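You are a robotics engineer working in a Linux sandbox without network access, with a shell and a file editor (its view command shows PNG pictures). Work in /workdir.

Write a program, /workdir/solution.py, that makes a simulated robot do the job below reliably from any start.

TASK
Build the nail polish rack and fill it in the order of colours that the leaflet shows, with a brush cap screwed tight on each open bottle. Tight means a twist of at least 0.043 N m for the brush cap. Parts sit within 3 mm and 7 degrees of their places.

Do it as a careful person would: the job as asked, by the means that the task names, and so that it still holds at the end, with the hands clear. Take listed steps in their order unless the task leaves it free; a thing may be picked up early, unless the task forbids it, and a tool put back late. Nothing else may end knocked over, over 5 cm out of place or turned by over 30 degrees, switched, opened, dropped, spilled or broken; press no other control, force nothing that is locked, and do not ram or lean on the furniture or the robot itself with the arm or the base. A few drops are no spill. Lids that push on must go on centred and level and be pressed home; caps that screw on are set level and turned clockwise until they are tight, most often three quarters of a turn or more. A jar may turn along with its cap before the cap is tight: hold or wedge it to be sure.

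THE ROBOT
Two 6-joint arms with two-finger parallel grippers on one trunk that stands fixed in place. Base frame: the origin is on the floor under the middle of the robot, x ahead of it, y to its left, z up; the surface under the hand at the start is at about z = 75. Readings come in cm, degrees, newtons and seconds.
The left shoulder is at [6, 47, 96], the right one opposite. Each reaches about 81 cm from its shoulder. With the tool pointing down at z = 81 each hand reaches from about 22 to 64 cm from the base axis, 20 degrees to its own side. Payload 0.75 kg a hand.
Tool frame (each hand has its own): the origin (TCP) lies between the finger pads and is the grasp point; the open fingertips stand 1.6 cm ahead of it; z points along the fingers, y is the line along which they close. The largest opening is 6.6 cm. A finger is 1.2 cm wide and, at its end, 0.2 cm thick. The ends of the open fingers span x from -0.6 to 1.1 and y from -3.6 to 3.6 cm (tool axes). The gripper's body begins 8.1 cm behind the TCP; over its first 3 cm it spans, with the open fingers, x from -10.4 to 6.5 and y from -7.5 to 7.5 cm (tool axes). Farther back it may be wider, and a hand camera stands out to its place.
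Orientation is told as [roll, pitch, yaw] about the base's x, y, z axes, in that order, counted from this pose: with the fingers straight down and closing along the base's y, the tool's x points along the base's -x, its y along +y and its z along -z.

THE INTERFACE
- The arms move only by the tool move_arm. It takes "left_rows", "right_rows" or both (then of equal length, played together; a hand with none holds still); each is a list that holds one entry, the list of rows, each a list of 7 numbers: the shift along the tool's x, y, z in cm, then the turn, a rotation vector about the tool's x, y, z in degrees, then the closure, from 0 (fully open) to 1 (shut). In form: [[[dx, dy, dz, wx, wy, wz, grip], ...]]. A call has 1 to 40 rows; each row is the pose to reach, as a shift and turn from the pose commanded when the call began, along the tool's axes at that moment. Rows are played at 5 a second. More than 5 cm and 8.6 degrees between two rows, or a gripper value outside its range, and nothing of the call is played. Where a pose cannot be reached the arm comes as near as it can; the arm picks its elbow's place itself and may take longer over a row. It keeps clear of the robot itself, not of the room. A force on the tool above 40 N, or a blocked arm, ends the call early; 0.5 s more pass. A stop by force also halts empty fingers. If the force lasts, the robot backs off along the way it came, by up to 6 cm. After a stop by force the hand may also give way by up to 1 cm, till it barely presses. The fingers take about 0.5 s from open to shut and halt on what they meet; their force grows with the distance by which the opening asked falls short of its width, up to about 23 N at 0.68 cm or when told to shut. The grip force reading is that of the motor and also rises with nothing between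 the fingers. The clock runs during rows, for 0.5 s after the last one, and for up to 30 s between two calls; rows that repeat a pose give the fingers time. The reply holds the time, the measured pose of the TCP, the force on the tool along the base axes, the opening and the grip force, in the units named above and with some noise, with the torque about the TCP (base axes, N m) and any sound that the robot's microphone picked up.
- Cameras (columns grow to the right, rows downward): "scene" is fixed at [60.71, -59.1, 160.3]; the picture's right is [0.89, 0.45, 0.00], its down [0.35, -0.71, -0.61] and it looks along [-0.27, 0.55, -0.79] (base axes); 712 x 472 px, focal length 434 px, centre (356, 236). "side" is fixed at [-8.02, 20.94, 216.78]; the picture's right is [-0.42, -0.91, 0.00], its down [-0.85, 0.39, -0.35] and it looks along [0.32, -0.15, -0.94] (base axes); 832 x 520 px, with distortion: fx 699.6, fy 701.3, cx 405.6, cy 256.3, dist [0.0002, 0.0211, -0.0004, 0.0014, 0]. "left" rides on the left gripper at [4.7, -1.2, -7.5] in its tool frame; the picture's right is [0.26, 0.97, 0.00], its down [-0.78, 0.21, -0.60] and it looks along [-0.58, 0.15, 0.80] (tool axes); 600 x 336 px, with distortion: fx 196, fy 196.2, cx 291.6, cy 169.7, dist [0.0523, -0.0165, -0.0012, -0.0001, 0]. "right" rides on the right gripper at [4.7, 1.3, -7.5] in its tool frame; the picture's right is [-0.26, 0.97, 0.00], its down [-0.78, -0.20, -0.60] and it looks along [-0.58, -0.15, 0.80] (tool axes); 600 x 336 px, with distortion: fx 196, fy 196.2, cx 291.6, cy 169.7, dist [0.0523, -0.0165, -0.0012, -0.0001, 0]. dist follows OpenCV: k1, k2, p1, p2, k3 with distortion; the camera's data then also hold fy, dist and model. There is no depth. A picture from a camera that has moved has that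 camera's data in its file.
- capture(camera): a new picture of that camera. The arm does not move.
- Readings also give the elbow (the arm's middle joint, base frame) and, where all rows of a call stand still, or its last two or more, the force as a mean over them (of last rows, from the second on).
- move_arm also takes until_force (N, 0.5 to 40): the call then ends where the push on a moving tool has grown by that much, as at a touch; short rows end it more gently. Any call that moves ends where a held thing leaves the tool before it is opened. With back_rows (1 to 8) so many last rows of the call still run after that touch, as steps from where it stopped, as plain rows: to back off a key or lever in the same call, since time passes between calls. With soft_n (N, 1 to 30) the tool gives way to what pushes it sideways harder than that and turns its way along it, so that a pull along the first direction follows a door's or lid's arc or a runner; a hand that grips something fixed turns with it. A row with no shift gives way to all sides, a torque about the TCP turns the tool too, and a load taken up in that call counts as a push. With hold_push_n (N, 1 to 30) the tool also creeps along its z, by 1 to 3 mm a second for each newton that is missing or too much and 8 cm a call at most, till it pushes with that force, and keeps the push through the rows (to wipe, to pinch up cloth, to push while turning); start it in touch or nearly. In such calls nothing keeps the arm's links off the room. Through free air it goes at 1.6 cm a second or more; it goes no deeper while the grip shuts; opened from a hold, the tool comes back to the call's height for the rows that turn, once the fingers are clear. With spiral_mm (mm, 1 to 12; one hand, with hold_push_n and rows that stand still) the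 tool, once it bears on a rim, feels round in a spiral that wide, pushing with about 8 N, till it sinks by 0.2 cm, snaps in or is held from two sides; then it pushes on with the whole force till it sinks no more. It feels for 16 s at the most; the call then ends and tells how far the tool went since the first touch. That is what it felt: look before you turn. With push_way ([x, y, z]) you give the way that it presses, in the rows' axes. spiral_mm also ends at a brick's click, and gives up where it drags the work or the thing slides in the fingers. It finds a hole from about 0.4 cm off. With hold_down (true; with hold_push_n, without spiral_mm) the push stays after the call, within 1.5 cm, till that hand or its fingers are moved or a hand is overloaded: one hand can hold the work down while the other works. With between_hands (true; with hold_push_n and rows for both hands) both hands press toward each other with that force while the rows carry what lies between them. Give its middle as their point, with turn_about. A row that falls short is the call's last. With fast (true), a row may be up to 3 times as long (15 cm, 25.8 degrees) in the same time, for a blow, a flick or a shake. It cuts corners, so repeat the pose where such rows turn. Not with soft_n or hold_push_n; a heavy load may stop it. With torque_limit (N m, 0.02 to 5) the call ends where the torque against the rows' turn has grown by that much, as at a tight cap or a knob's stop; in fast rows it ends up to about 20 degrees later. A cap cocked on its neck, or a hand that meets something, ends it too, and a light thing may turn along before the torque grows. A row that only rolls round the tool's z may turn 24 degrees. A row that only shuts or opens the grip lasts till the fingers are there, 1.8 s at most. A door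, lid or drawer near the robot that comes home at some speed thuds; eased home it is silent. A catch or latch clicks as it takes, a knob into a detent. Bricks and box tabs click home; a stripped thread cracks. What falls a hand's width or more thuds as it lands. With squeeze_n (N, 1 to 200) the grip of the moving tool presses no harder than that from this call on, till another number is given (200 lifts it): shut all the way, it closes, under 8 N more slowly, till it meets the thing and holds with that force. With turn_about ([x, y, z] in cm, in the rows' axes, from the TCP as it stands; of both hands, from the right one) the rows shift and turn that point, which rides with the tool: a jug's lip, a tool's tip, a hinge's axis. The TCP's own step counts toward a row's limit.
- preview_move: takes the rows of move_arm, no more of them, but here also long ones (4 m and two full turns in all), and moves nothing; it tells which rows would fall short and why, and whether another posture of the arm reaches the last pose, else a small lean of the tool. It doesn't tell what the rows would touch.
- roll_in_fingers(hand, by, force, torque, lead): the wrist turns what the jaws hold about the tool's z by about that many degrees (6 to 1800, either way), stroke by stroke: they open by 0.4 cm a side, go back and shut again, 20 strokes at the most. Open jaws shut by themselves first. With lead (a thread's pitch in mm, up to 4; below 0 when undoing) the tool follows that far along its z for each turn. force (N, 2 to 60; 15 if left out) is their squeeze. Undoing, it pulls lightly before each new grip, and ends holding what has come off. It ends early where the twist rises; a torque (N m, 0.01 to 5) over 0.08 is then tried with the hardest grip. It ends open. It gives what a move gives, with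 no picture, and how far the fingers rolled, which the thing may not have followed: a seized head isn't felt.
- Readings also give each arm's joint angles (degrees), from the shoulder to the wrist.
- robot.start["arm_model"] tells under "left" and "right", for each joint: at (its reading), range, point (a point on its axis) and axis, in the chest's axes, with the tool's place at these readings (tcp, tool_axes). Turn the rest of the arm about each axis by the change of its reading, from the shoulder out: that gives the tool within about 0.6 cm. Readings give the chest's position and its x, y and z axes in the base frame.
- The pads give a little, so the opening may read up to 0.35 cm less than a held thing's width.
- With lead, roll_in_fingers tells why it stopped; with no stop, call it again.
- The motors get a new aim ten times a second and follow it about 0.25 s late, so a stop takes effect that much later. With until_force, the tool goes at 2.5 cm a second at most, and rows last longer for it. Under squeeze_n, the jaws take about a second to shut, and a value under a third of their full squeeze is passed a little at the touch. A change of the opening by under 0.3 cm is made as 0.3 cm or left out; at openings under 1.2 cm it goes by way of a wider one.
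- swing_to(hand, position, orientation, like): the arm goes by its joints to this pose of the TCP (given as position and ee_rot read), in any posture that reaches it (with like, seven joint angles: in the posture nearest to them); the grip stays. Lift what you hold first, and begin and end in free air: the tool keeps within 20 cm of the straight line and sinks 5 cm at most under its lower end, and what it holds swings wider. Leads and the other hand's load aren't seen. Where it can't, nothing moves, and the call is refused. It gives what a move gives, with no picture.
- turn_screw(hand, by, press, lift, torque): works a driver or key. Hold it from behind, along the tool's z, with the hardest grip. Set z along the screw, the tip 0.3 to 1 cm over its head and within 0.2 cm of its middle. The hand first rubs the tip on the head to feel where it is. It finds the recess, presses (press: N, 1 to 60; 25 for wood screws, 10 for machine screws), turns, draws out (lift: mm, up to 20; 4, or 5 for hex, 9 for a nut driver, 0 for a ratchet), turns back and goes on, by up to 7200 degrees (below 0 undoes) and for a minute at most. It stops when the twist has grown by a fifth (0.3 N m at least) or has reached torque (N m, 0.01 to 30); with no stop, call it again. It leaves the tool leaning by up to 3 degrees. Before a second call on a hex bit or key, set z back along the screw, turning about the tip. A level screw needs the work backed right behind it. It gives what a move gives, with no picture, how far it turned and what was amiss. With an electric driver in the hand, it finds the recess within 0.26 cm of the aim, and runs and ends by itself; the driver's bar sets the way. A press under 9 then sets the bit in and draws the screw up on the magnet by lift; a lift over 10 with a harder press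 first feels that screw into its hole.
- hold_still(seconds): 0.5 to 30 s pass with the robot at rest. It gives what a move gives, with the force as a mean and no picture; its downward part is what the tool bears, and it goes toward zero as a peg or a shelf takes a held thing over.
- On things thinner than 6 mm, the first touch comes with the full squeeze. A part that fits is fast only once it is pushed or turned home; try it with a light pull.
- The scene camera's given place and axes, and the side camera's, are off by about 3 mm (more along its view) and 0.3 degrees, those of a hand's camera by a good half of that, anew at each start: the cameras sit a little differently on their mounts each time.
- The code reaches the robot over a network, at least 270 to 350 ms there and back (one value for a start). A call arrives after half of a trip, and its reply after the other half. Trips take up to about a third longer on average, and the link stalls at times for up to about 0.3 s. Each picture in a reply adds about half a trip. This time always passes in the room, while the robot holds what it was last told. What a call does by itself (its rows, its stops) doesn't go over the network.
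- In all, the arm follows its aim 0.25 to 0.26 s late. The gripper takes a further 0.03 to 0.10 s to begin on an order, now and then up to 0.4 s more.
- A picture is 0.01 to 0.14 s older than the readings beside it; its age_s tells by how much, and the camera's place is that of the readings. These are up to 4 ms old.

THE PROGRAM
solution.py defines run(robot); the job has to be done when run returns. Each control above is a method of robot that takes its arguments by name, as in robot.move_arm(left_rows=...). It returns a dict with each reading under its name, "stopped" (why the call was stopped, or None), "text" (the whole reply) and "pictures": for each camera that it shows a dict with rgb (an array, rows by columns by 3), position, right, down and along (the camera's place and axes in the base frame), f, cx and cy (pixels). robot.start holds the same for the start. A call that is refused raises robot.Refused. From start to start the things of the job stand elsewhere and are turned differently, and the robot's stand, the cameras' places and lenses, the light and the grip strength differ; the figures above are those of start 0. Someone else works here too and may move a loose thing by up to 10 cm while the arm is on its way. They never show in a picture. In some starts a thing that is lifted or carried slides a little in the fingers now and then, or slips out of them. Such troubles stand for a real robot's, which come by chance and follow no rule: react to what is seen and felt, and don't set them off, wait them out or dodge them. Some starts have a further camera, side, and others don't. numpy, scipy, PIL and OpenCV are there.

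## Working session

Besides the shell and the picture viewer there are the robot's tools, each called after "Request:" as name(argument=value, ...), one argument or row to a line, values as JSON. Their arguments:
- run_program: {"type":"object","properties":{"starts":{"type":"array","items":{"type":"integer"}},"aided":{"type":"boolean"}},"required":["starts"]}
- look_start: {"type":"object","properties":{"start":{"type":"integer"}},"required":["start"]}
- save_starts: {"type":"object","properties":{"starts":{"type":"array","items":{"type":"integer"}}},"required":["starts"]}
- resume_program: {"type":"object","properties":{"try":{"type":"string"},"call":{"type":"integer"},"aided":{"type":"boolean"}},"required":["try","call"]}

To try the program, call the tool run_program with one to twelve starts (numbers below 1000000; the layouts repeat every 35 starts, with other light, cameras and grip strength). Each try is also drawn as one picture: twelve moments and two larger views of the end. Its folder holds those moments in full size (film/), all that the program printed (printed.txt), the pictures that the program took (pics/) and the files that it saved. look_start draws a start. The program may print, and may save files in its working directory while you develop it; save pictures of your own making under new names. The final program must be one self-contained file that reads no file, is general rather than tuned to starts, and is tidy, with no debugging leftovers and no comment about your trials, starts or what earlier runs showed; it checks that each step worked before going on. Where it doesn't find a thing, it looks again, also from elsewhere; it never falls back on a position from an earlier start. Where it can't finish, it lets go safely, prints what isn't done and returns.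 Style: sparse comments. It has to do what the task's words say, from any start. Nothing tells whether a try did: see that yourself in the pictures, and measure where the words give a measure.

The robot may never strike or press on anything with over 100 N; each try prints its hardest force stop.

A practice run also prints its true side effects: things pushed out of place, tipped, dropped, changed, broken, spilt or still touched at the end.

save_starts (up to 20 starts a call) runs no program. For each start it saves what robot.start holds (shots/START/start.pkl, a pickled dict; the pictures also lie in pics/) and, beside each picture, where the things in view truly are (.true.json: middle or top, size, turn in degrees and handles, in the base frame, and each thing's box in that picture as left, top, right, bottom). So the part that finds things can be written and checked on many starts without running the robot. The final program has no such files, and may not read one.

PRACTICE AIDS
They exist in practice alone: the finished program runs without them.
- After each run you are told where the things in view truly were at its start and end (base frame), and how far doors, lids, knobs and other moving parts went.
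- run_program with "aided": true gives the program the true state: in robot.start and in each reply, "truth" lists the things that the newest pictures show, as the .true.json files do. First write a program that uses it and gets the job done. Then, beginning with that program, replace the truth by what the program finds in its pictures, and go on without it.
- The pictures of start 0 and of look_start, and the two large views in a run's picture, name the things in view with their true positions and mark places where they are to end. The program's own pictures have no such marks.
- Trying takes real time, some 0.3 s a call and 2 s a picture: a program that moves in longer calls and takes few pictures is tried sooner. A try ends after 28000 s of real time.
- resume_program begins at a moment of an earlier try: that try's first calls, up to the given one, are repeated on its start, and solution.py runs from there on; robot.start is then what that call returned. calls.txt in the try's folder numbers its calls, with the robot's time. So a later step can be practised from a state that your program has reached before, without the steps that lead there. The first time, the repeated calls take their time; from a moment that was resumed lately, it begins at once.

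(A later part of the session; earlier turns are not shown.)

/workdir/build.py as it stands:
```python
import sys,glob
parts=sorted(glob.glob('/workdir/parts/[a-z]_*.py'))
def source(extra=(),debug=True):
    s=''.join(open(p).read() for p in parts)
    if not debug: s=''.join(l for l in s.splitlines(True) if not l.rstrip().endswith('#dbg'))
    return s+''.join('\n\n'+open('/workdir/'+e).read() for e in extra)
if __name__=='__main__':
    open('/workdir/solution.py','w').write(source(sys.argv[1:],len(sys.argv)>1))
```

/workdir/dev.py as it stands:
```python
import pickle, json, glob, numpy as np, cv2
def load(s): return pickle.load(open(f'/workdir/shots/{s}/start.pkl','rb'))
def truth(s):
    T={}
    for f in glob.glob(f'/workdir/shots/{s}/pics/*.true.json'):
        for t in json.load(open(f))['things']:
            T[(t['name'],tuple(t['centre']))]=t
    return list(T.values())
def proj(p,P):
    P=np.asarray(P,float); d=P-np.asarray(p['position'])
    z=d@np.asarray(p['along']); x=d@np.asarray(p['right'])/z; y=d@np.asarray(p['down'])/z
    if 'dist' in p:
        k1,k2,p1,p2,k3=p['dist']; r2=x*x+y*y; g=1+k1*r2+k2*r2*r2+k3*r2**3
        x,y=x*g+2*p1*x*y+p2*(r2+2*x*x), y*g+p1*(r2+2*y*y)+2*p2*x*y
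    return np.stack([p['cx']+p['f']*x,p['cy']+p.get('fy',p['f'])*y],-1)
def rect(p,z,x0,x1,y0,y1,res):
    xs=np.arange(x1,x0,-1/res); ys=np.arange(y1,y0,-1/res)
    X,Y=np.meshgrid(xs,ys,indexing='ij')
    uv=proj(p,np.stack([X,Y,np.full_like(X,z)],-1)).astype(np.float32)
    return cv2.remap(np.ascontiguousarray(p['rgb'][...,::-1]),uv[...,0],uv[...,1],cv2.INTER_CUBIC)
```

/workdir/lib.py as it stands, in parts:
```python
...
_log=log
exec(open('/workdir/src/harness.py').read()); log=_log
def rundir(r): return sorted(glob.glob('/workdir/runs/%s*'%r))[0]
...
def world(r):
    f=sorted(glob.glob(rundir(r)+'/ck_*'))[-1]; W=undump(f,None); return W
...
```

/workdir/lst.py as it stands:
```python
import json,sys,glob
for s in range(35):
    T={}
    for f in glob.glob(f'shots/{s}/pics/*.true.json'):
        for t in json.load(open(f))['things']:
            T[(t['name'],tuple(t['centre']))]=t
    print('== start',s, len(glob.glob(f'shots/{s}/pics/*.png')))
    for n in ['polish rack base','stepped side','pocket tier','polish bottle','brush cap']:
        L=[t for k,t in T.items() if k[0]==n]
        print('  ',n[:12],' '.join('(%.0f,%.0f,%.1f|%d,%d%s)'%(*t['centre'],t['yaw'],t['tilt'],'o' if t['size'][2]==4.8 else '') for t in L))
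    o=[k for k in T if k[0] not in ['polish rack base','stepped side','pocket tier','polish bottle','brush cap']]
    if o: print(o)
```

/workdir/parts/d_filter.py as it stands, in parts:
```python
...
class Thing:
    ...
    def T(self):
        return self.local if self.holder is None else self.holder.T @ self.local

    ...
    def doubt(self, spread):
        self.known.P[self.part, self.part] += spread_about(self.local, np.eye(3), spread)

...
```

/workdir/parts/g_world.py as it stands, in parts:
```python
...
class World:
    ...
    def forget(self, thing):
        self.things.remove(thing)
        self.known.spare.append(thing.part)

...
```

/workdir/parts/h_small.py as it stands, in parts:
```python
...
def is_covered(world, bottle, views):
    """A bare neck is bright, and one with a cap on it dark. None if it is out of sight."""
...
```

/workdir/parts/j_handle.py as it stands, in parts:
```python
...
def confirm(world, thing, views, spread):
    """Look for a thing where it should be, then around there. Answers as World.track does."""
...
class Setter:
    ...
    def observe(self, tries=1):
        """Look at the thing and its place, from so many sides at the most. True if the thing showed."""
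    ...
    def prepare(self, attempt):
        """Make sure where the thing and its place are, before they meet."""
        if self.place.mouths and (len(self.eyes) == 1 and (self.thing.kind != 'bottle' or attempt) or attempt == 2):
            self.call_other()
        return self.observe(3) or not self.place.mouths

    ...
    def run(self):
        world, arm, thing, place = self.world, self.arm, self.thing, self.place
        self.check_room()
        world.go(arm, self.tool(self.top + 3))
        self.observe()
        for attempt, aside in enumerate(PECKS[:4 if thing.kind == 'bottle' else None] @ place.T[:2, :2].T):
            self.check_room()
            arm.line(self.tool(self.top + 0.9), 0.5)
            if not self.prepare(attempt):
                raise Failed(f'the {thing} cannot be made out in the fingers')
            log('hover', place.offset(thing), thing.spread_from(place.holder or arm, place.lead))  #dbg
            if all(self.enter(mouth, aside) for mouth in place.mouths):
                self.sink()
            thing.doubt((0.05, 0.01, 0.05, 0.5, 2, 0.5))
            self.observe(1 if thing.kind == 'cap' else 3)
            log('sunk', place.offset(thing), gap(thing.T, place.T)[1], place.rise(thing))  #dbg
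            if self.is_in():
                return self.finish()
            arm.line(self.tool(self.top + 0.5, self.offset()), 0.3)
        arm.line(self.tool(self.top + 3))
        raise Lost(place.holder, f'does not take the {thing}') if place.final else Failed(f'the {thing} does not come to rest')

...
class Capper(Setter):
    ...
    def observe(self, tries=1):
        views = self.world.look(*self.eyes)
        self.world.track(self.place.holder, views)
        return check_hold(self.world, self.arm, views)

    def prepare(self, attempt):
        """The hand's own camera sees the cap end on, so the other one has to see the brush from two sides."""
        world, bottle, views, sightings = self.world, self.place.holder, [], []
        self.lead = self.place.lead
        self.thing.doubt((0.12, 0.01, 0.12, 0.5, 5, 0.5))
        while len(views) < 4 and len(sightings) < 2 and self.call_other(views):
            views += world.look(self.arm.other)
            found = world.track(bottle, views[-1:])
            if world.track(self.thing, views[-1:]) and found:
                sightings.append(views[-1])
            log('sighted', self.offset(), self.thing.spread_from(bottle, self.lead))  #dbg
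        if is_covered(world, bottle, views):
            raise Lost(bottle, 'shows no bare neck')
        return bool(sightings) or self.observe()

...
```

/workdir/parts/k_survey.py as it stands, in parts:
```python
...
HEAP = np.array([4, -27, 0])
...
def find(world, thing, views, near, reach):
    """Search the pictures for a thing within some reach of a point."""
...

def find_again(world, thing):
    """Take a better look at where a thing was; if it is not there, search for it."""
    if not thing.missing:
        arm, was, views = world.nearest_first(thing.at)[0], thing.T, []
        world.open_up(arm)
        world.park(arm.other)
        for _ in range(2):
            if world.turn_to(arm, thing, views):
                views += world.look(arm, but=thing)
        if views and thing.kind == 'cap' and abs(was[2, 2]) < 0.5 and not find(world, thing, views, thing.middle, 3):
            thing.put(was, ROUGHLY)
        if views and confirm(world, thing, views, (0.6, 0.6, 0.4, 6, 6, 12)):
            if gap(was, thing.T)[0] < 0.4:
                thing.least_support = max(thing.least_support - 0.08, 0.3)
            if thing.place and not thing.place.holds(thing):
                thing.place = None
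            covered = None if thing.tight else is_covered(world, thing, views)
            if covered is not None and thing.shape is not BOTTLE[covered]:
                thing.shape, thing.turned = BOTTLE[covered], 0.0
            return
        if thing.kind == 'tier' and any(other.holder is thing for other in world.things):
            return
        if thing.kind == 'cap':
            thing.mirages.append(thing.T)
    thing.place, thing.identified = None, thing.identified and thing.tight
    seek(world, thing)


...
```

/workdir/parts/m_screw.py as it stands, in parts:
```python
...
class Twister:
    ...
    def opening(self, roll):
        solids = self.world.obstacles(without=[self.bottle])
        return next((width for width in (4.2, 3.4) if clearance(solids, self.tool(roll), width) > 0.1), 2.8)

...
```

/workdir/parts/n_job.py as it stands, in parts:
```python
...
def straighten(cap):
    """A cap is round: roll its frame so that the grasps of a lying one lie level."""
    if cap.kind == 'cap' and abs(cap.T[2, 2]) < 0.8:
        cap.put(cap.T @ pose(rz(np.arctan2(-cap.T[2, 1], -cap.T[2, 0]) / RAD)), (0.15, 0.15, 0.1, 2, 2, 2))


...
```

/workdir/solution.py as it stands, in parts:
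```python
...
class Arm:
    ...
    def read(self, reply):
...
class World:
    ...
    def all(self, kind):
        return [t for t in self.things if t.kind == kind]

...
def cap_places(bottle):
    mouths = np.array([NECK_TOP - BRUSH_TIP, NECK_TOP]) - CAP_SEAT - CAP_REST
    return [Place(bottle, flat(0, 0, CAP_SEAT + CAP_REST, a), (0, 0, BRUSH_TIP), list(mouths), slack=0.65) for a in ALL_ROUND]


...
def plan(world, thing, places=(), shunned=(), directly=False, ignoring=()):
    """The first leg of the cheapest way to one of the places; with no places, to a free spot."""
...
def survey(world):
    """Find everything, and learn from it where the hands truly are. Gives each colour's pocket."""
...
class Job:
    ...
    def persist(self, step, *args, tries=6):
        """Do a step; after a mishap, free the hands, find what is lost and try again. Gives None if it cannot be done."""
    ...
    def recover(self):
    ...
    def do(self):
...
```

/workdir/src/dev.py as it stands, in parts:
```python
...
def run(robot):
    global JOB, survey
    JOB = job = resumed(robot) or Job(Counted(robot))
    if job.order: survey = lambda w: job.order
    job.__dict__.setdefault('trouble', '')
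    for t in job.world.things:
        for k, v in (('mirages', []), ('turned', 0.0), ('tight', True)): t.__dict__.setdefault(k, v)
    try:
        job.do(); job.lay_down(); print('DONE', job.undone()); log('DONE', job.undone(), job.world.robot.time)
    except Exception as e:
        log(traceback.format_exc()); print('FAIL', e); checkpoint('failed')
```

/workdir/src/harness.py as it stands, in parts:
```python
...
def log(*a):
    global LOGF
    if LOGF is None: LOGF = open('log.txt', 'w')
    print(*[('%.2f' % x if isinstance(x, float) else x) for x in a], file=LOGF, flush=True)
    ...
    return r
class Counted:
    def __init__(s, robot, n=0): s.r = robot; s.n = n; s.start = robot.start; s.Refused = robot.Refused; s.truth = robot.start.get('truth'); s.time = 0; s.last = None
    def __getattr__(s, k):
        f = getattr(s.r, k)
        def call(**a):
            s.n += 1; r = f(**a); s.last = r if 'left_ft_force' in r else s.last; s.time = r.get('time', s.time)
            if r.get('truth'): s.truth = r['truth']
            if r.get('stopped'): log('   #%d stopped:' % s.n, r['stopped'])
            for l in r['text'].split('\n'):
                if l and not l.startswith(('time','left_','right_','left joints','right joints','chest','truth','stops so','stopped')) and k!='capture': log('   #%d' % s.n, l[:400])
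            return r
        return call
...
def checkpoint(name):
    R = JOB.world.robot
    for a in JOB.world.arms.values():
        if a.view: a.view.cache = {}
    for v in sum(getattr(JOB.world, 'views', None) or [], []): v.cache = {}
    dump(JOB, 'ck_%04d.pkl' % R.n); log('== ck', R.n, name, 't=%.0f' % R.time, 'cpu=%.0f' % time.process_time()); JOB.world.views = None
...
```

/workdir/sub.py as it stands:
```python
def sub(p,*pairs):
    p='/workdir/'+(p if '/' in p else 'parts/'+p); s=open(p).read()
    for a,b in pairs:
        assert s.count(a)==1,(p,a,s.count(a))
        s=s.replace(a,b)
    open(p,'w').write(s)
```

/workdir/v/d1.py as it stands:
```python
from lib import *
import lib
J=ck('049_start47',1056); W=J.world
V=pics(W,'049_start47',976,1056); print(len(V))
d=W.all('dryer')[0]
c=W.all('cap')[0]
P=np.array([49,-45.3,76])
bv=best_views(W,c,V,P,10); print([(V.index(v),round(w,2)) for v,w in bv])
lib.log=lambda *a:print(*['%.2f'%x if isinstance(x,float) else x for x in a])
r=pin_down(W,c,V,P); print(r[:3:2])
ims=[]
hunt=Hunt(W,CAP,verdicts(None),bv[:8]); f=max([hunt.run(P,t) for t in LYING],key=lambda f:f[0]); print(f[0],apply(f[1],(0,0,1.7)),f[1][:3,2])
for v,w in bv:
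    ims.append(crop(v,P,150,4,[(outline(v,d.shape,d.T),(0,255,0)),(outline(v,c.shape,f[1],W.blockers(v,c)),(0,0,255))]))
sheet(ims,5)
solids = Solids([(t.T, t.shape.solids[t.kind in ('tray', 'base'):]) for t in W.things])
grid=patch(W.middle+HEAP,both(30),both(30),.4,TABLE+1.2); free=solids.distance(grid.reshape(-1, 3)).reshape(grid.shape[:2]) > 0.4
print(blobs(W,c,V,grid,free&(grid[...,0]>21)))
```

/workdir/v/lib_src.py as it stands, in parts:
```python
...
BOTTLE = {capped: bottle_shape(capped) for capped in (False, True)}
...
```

```bash
cd /workdir; cat > /tmp/e2.py <<'E'
from sub import sub
sub('j_handle.py',
("self.observe(1 if thing.kind == 'cap' else 3)","self.observe(3)"),
("self.thing.doubt((0.12, 0.01, 0.12, 0.5, 5, 0.5))","self.thing.doubt((0.12, 0.01, 0.12, 0.5, 6, 0.5))"))
sub('k_survey.py',
("""            covered = None if thing.tight else is_covered(world, thing, views)
            if covered is not None and thing.shape is not BOTTLE[covered]:
                thing.shape, thing.turned = BOTTLE[covered], 0.0
            return
""","""            return check_neck(world, thing, views)
"""),
("""        if views and confirm(world, thing, views, (0.6, 0.6, 0.4, 6, 6, 12)):
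""","""        check_neck(world, thing, views)
        if views and confirm(world, thing, views, (0.6, 0.6, 0.4, 6, 6, 12)):
"""),
("""def find_again(world, thing):
""","""def check_neck(world, thing, views):
    \"\"\"While a bottle is being capped, see whether it has its cap.\"\"\"
    covered = None if thing.tight else is_covered(world, thing, views)
    if covered is not None:
        thing.shape = BOTTLE[covered]


def find_again(world, thing):
"""))
E
PYTHONPATH=. python3 /tmp/e2.py; cat parts/h_find.py parts/c_gripper.py parts/l_site.py; grep -l 'side has slipped' runs/*/log.txt; grep -h 'has slipped' runs/*/log.txt | sed -E 's/ [0-9]+$//' | sort | uniq -c
```

```text
# ---------------------------------------------------------------- finding flat things

class Plan:
    """A square map of one level plane."""

    def __init__(self, middle, reach, z, cell):
        self.middle, self.z, self.cell, self.half = np.array(middle[:2], float), z, cell, int(reach / cell)
        steps = np.arange(-self.half, self.half + 1) * cell
        y, x = np.meshgrid(steps, steps)
        self.points = np.dstack([x + middle[0], y + middle[1], np.full_like(x, z)])

    def shown(self, view, image):
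        """The image laid on the map, and how good the view of each cell is."""
        seen = apply(inv(view.T), self.points)
        uv = view.pixels(seen)
        far = np.linalg.norm(seen, axis=2)
        usable = view.shows(uv) & (seen[..., 2] > 0.45 * far)
        return view.sample(image, uv), usable * ((view.T[2, 3] - self.z) / far) ** 6 * (view.focal[0] / far) ** 2

    def slopes(self, views, blur):
        total, weight = np.zeros(self.points.shape[:2] + (2,)), 1e-6
        for view in views:
            light, good = self.shown(view, np.log(view.image.mean(2) + 15))
            good = cv2.erode(good, np.ones((5, 5)))
            slopes = np.dstack(np.gradient(cv2.GaussianBlur(light, (0, 0), blur / self.cell)))
            total += np.clip(slopes * blur / self.cell / 0.08, -1, 1) * good[..., None]
            weight = weight + good
        return (total / weight[..., None]).astype(np.float32)


def scan(plan, slopes, rectangles, yaws, count=4):
    """Best places (score, pose) for a pattern of rectangles: x and y limits, how the inside compares, weight."""
    size, c = 2 * plan.half + 1, plan.half
    pad = int(max(np.abs([x + y for x, y, *_ in rectangles]).max(), 1) / plan.cell) + 2
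    best, best_yaw = np.full((size, size), -np.inf, np.float32), np.zeros((size, size))
    total = sum(2 * (np.ptp(x) + np.ptp(y)) * w for x, y, _, w in rectangles) / plan.cell
    for yaw in yaws:
        R = rz(yaw)[:2, :2]
        back = np.c_[R.T, c - R.T @ (c, c)]
        turned = np.pad(cv2.warpAffine(slopes, back, (size, size), flags=cv2.WARP_INVERSE_MAP | cv2.INTER_LINEAR) @ R.astype(np.float32),
                        ((pad, pad), (pad, pad), (0, 0)))
        sums = {False: (turned[..., 0].cumsum(1), turned[..., 1].cumsum(0))}
        sums[True] = (np.abs(turned[..., 0]).cumsum(1), np.abs(turned[..., 1]).cumsum(0))
        score = 0
        for x, y, sense, weight in rectangles:
            (x0, x1), (y0, y1) = (np.round(np.array(k) / plan.cell).astype(int) + pad for k in (x, y))
            across, along = sums[sense == EITHER]

            def at(image, i, j):
                return image[i:i + size, j:j + size]
            low = at(across, x0, y1) - at(across, x0, y0) + at(along, x1, y0) - at(along, x0, y0)
            high = at(across, x1, y1) - at(across, x1, y0) + at(along, x1, y1) - at(along, x0, y1)
            score = score + weight * (low + high if sense == EITHER else sense * (low - high))
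        score = cv2.warpAffine(np.float32(score / total), back, (size, size))
        best_yaw[score > best] = yaw
        best = np.maximum(best, score)
    found = []
    for _ in range(count):
        i, j = np.unravel_index(best.argmax(), best.shape)
        found.append((float(best[i, j]), pose(rz(best_yaw[i, j]), plan.points[i, j])))
        cv2.circle(best, (int(j), int(i)), int(2.5 / plan.cell), -np.inf, -1)
    return found


BASE_PATTERN = [((s - 0.6, s + 0.6), SLOT_Y, DARKER, 1.0) for s in both(SLOT_X)] + [(both(10), both(8.8), EITHER, 0.3)]
TRAY_PATTERN = [(both(TRAY_HALF[0]), both(TRAY_HALF[1]), DARKER, 1.0)]
TIER_PATTERN = [((c - 1.4, c + 1.4), both(1.4), DARKER, 1.0) for c in (-POCKET_PITCH, 0, POCKET_PITCH)]
TIER_PATTERN += [((c - 0.4, c + 0.4), both(0.85), DARKER, 1.0) for c in both(SLOT_X)] + [(both(9.4), both(2.1), BRIGHTER, 0.5)]


# ---------------------------------------------------------------- gripper

OPEN, TIP, PAD_X = 6.6, 1.65, 0.3
# Cross-sections of a finger: z, its two x limits, and how far its inner and outer face stand off the gap.
FINGER = np.array([[TIP, -0.2, 0.85, 0.0, 0.2], [-1.5, -1.25, 1.5, 0.2, 1.45], [-3.4, -1.9, 1.9, 0.35, 2.3],
                   [-4.6, -2.3, 2.6, 0.4, 2.7], [-6.5, -2.6, 2.7, 0.4, 3.0]])
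FINGER_LINES = np.array([[[0.85, 0.03, TIP], [1.48, 1.43, -1.5]], [[-0.17, 0.01, TIP], [-1.22, 0.28, -1.5]]])
HAND_SOLIDS = np.array([solid(both(2.6), both(7.5), (-9.6, -6.5)), solid((3.4, 6.4), both(2.6), (-10.5, -6.4)),
                        solid((-10.5, -2.6), both(2.7), (-13.2, -8.1)), solid(both(3.4), both(3.8), (-15, -9.6)),
                        solid(both(3.0), both(3.0), (-23, -15))])
HAND_SKIN = np.vstack([skin_of(s, 1.7) for s in HAND_SOLIDS])


def finger_section(z):
    return np.array([np.interp(-z, -FINGER[:, 0], FINGER[:, k]) for k in range(1, 5)])


def finger_skin():
    points = []
    for z in (TIP, 1.3, 0.9, 0.4, -0.2, -0.8, -1.5, -2.1, -2.7, -3.4, -4, -4.6, -5.5, -6.5):
        x0, x1, y0, y1 = finger_section(z)
        xs = np.linspace(x0, x1, 2 + int((x1 - x0) / 0.9))
        points += [(x, y, z) for x in xs for y in (y0, y1)]
        points += [(x, (y0 + y1) / 2, z) for x in (x0, x1) if y1 - y0 > 1]
    return np.array(points)


FINGER_SKIN = finger_skin()


def both_fingers(points, width):
    one = points + EY * width / 2
    return np.vstack([one, one * (1, -1, 1)])


def gripper_skin(width):
    return np.vstack([both_fingers(FINGER_SKIN, width), HAND_SKIN])


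def gripper_solids(width):
    solids = list(HAND_SOLIDS)
    cuts = (TIP, 0.7, -0.4, -1.6, -3.0, -6.5)
    for front, back in zip(cuts, cuts[1:]):
        x0, x1, _, y = finger_section(back)
        solids += [solid((x0, x1), (s * width / 2, s * (width / 2 + y)), (back, front)) for s in (-1, 1)]
    return np.array(solids)


def finger_edges():
    """The outlines by which a hand's camera finds its own open fingers."""
    edges = []
    for s in (-1, 1):
        outer, inner = (FINGER_LINES + EY * OPEN / 2) * (1, s, 1)
        edges += [edge(a, b, out, out, 0.12, outline=DARKER)
                  for a, b, out in ((*outer, s * EY), (*inner, -s * EY - EX), (outer[0], inner[0], UP))]
    return np.vstack(edges)


# ---------------------------------------------------------------- where to build

STRIP, STRIP_OPENING = 1.47, 1.95
BASE_GRASPS = pinches(BASE, *[((x, y, BASE_TOP), 0.75, STRIP, (0, 180), tilts(30), 0.05 * abs(y))
                              for x in both(10 - STRIP / 2) for y in (-2.2, 1.2, 4.6)])


def site_cost(sites, order, open_colours):
    """How hard it is for the hands to reach all places of a rack that stands at each of these poses."""
    def effort(name, point, ways, most=44):
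        leans = np.array([heading(a) * np.sin(t * RAD) + np.cos(t * RAD) * UP for a in ways for t in range(0, most + 1, 11)])
        wrists = (point + HAND * leans) @ sites[:, :3, :3].transpose(0, 2, 1) + sites[:, None, :3, 3]
        far = np.linalg.norm(wrists - SHOULDER[name], axis=2)
        return (2 * (1 - leans[:, 2] ** 2) + (np.maximum(far - 55.5, 0) / 2.4) ** 2 + 20 * (far > 59)).min(1)

    def either(first, second, *how):
        return np.minimum(effort(first, *how), effort(second, *how) + 3)

    cost = sum(either('left', 'right', np.array([x, ROW_Y + 0.6, 3.9]), (90, 270)) for x in both(SLOT_X))
    cost += sum(either('left', 'right', tier_pose(row)[:3, 3] + 1.3 * UP, (0, 180)) for row in (-1, 0, 1))
    for colour, (row, column) in order.items():
        floor = pocket_pose(row, column)[:3, 3]
        cost += 0.6 * either('right', 'left', floor + 3 * UP, SQUARE if row == 1 else (0, 180, 270), 33)
        if colour in open_colours:
            cost += 2 * np.minimum(*(effort(name, floor + 6.7 * UP, [0], 0) for name in SHOULDER))
    return cost


def choose_site(world, base, order, stuck):
    """A better pose for the base with the hand and grasp that drag it there and the things in its way, or None."""
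    turns = np.arange(-90, 91, 10)
    spots = patch((world.edge, world.middle[1]), (8, 24), (-7, 7), 1, base.at[2]).reshape(-1, 3)
    sites = np.array([base.T] + [flat(*p, yaw_of(base.T) + a) for p in spots for a in turns])
    effort = np.r_[-1, (0.05 * np.linalg.norm(spots - base.at, axis=1)[:, None] + np.abs(turns) / 60).ravel()]
    costs = site_cost(sites, order, [b.colour for b in world.all('bottle') if b.shape is BOTTLE[False]]) + effort
    overhang = world.edge + 0.5 - sites[:, 0, 3] + np.abs(sites[:, 0, :2]) @ BASE.solids[0, 3:5]
    costs += np.maximum(overhang, 0) ** 2 + np.maximum(31 - sites[:, 0, 3], 0) ** 2 / 4
    loose = [t for t in world.loose() if t not in stuck]
    fixed = Solids([(t.T, t.shape.solids) for t in world.things if t is not base and t not in loose] + [(pose(), ROOM[1:])])
    outline = BASE.skin[BASE.skin[:, 2] < -0.7]
    least_room = min(fixed.distance(apply(base.T, outline)).min() - 0.2, 1.2)
    best = (costs[0], None)
    for cost, site in sorted(zip(costs[1:], sites[1:]), key=lambda c: c[0]):
        if cost >= best[0]:
            break
        way = [between(base.T, site, s) for s in np.linspace(0, 1, 7)]
        if fixed.distance(apply(site, outline)).min() < 1.2 or min(fixed.distance(apply(T, outline)).min() for T in way) < least_room:
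            continue
        swept = Solids([(T, BASE.solids) for T in way])
        blocking = [t for t in loose if swept.distance(apply(t.T, t.shape.skin)).min() < 0.7]
        cost += 0.8 * len(blocking)
        if cost < best[0]:
            grasp = drag_grasp(world, world.obstacles(without=[base, *blocking]), way)
            if grasp and cost + grasp[0] < best[0]:
                best = (cost + grasp[0], (way, *grasp[1:], blocking))
    log('site', costs[0], best[0], best[1] and (best[1][0][-1][:2, 3], wrap(yaw_of(best[1][0][-1]) - yaw_of(base.T)), best[1][1].name, [str(t) for t in best[1][3]]))  #dbg
    return best[1]


def drag_grasp(world, solids, way):
    """The cost, hand and grasp by which the strip beside a slot can be led along these poses, or None."""
    costs = BASE_GRASPS.cost + 2 * (1 - BASE_GRASPS.T[:, 2, 2] ** 2)
    for k, arm in itertools.product(np.argsort(costs), world.arms.values()):
        tools, path = [T @ BASE_GRASPS.T[k] for T in way], []
        for T in [backed(tools[0], 5.5), *tools, backed(tools[-1], 5)]:
            path.append(arm.solve(T))
            if joint_room(path[-1]) < 3:
                break
        else:
            if np.abs(np.diff(path, axis=0)).max() < 45 and all(clearance(solids, T, STRIP_OPENING) > 0.2 for T in tools):
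                return costs[k], arm, BASE_GRASPS.T[k]
    return None


def drag(world, base, arm, grasp, site):
    pinch(world, arm, base, grasp, STRIP, STRIP_OPENING)
    held, start = inv(base.T) @ arm.T, base.T
    far, turned = gap(start, site)
    shares = np.linspace(0, 1, int(far / 0.6 + turned / 3) + 3)[1:]
    path = [arm.solve(between(start, site, s) @ held) for s in shares]
    arm.follow([q for q in path if q is not None], False)
    arm.line(arm.T, free=False)
    reached = arm.T @ inv(held)
    arm.release(STRIP_OPENING)
    arm.line(backed(arm.T, 5), 0.6)
    base.put(flat(*reached[:2, 3], start[2, 3], yaw_of(reached)), (0.7, 0.7, 0.02, 0.03, 0.03, 5))
    world.open_up(arm)
    world.turn_to(arm, base)
    check_on(world, base, [arm], (1.5, 1.5, 0, 0, 0, 8))
    log('dragged', base.at - site[:3, 3], wrap(yaw_of(base.T) - yaw_of(site)))  #dbg
      1 TROUBLE the brown bottle has slipped out of the fingers
      2 TROUBLE the cap has slipped out of the fingers
      1 TROUBLE the green bottle has slipped out of the fingers
      2 TROUBLE the orange bottle has slipped out of the fingers
      5 TROUBLE the tier has slipped out of the fingers
```

```bash
cd /workdir; cat >> v/d1.py <<'E'
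print(find(W,c,V,W.middle+HEAP,30), c.middle, c.T[:3,2])
lib.log=lambda *a:0
straighten(c)
for pl in (plan,plan_fetch):
    leg=pl(W,c); print(leg.cost)
    if leg.arm: print(leg.start.tools[leg.k], leg.start.grasps.width[leg.k], leg.start.opening(leg.k))
E
./py v/d1.py | tail -22
```

```text
      ends 0.63 4.76 0.53 -58.20
     pinned cap 0.51 0.40 0.63
      ends 0.32 -6.53 0.30 -5.09
     pinned cap 0.51 0.45 0.32
      ends 0.42 30.53 0.54 8.84
     pinned cap 0.51 0.30 0.42
      ends 0.67 21.51 0.56 -46.92
     pinned cap 0.53 0.49 0.67
      ends 0.33 -3.29 0.25 -11.40
     pinned cap 0.53 0.36 0.33
      ends 0.48 -43.48 0.51 -28.61
     pinned cap 0.53 0.30 0.48
      ends 0.70 33.85 0.57 -48.05
      cap b3.5 n321 s0.70 x8 
find cap True [ 50.76 -45.09  75.76] 90.53
True [ 49.08 -45.34  75.74] [-0.99 -0.14 -0.01]
inf
4.475795218386338
[[  0.13  -0.99   0.06  50.16]
 [ -0.9   -0.14  -0.4  -44.48]
 [  0.41   0.    -0.91  76.69]
 [  0.     0.     0.     1.  ]] 5.809658275708231 (np.float64(0.023816947889413312), 6.6)
```

```bash
cd /workdir; cat > src/dev.py.new <<'E'
E
rm src/dev.py.new; python3 - <<'E'
s=open('/workdir/src/dev.py').read()
s=s.replace("""    try:
        job.do();""","""    job.world.known.__dict__.setdefault('spare', [])
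    try:
        if 'trial' in globals(): return trial(job)
        job.do();""")
open('/workdir/src/dev.py','w').write(s)
s=open('/workdir/src/harness.py').read()
s=s.replace("""            s.n += 1; r = f(**a);""","""            if s.n > s.most: raise RuntimeError('too long')
            s.n += 1; r = f(**a);""").replace("class Counted:\n","class Counted:\n    most = 1550\n")
open('/workdir/src/harness.py','w').write(s)
E
cat > src/t_cap.py <<'E'
def trial(job):
    W = job.world; job.order = survey(W); checkpoint('surveyed')
    B = [b for b in W.all('bottle') if b.shape is BOTTLE[False] and b.T[2, 2] > .98]
    B.sort(key=lambda b: min(plan(W, c, cap_places(b), (), True).cost for c in W.all('cap')))
    for b in B[:2]:
        b.tight = False
        job.persist(job.set_cap, b)
        job.lost.append(b); job.recover(); log('AFTER', str(b), b.shape is BOTTLE[True], len(W.all('cap')))
    b = B[2]; b.tight = False; b.shape = BOTTLE[True]; W.forget(W.all('cap')[0]); job.lost.append(b); job.recover(); log('AFTER', str(b), b.shape is BOTTLE[True], [c.missing for c in W.all('cap')])
E
python3 build.py src/harness.py src/dev.py src/t_cap.py && python3 -c "import ast;ast.parse(open('/workdir/solution.py').read())"; python3 lst.py 2>/dev/null | head -40 | cut -c1-170
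```

```text
== start 0 4
   polish rack  (46,4,75.7|-94,0)
   stepped side (37,26,80.1|-89,0) (52,26,80.1|-89,0)
   pocket tier (32,46,76.4|-100,0) (44,41,76.4|-89,0) (62,42,76.3|9,3)
   polish bottl (65,-29,76.3|-128,90) (32,-17,79.1|-138,0) (30,-27,79.1|-17,0) (49,-11,79.1|122,0) (39,-14,78.0|162,0o) (35,-34,79.1|93,0) (42,-38,78.0|32,0o) (52,-27,78.
   brush cap (57,-5,75.9|126,92)
== start 1 4
   polish rack  (37,0,75.7|94,0)
   stepped side (31,21,80.1|-94,0) (46,20,80.1|-94,0)
   pocket tier (31,36,76.4|-94,0) (40,35,76.4|-94,0) (54,30,76.4|-176,0)
   polish bottl (32,-34,79.1|1,0) (45,-17,79.1|-24,0) (54,-30,79.1|-131,0) (25,-49,76.3|-35,90) (39,-13,76.3|160,90o) (32,-17,79.1|84,0) (44,-26,78.0|163,0o) (44,-32,78.0
   brush cap (55,-18,76.5|104,92)
== start 2 4
   polish rack  (45,-3,75.7|-91,0)
   stepped side (33,16,80.1|-89,0) (48,17,80.1|-89,0)
   pocket tier (31,31,76.4|-89,0) (40,31,76.4|-89,0) (49,32,76.4|-89,0)
   polish bottl (58,-44,76.3|102,90) (40,-29,79.1|-119,0) (30,-37,79.1|76,0) (40,-47,79.1|139,0) (25,-39,78.0|173,0o) (34,-33,79.1|24,0) (25,-44,78.0|-79,0o) (33,-48,78.0
   brush cap (55,-15,75.9|-153,92)
== start 3 4
   polish rack  (46,-1,75.7|-98,0)
   stepped side (36,22,80.1|-91,0) (52,21,80.1|-91,0)
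   pocket tier (37,37,76.4|-94,0) (44,36,76.4|-91,0) (58,37,76.4|-21,0)
   polish bottl (35,-11,76.3|125,90) (43,-21,79.1|-7,0) (33,-42,79.1|-96,0) (47,-35,79.1|31,0) (72,-32,77.4|36,0o) (50,-25,79.1|-157,0) (54,-38,78.0|150,0o) (44,-43,78.0|
   brush cap (61,-21,75.9|-42,92)
== start 4 4
   polish rack  (39,-11,75.7|96,0)
   stepped side (33,9,80.1|-87,0) (48,10,80.1|-87,0)
   pocket tier (26,27,76.4|86,0) (39,24,76.4|-87,0) (53,25,76.4|137,0)
   polish bottl (46,-50,79.1|-119,0) (33,-46,79.1|-69,0) (26,-20,76.3|76,90) (25,-37,79.1|134,0) (42,-35,78.0|85,0o) (30,-53,79.1|-158,0) (28,-46,78.0|11,0o) (39,-26,78.0
   brush cap (48,-31,76.5|93,92)
== start 5 4
   polish rack  (36,-3,75.7|-90,0)
   stepped side (28,15,80.1|-90,0) (43,15,80.1|-90,0)
   pocket tier (26,30,76.4|-90,0) (35,30,76.4|-90,0) (47,34,76.4|140,0)
   polish bottl (35,-38,79.1|-108,0) (20,-53,76.3|68,90) (29,-47,79.1|-57,0) (36,-32,79.1|-1,0) (26,-42,78.0|98,0o) (38,-43,79.1|29,0) (51,-45,77.7|-127,15o) (33,-17,76.3
   brush cap (46,-17,75.9|-127,92)
== start 6 4
   polish rack  (47,-2,75.7|-97,0)
   stepped side (43,14,80.1|-88,0) (58,15,80.1|-88,0)
   pocket tier (38,26,76.4|91,0) (49,33,76.4|-72,0) (68,28,76.3|145,3)
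```

```bash
cd /workdir; ls; wc -l parts/*.py; cat src/t_cap.py; cat build.py
```

```text
build.py
dev.py
lc
lg
lib.py
lst.py
mont.py
old
ov.py
parts
parts_040
parts_041
parts_048
parts_049
pics
plot.py
py
resume.txt
runs
shots
solution.py
src
start0
sub.py
t.py
v
   191 parts/a_math.py
   177 parts/b_shapes.py
    58 parts/c_gripper.py
   181 parts/d_filter.py
    56 parts/d_palette.py
   262 parts/e_vision.py
   261 parts/f_arm.py
   290 parts/g_world.py
    70 parts/h_find.py
   202 parts/h_small.py
    58 parts/h_space.py
   302 parts/i_plan.py
   273 parts/j_handle.py
   245 parts/k_survey.py
    92 parts/l_site.py
   118 parts/m_screw.py
   270 parts/n_job.py
  3106 total
def trial(job):
    W = job.world; job.order = survey(W); checkpoint('surveyed')
    B = [b for b in W.all('bottle') if b.shape is BOTTLE[False] and b.T[2, 2] > .98]
    B.sort(key=lambda b: min(plan(W, c, cap_places(b), (), True).cost for c in W.all('cap')))
    for b in B[:2]:
        b.tight = False
        job.persist(job.set_cap, b)
        job.lost.append(b); job.recover(); log('AFTER', str(b), b.shape is BOTTLE[True], len(W.all('cap')))
    b = B[2]; b.tight = False; b.shape = BOTTLE[True]; W.forget(W.all('cap')[0]); job.lost.append(b); job.recover(); log('AFTER', str(b), b.shape is BOTTLE[True], [c.missing for c in W.all('cap')])
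import sys,glob
parts=sorted(glob.glob('/workdir/parts/[a-z]_*.py'))
def source(extra=(),debug=True):
    s=''.join(open(p).read() for p in parts)
    if not debug: s=''.join(l for l in s.splitlines(True) if not l.rstrip().endswith('#dbg'))
    return s+''.join('\n\n'+open('/workdir/'+e).read() for e in extra)
if __name__=='__main__':
    open('/workdir/solution.py','w').write(source(sys.argv[1:],len(sys.argv)>1))
```

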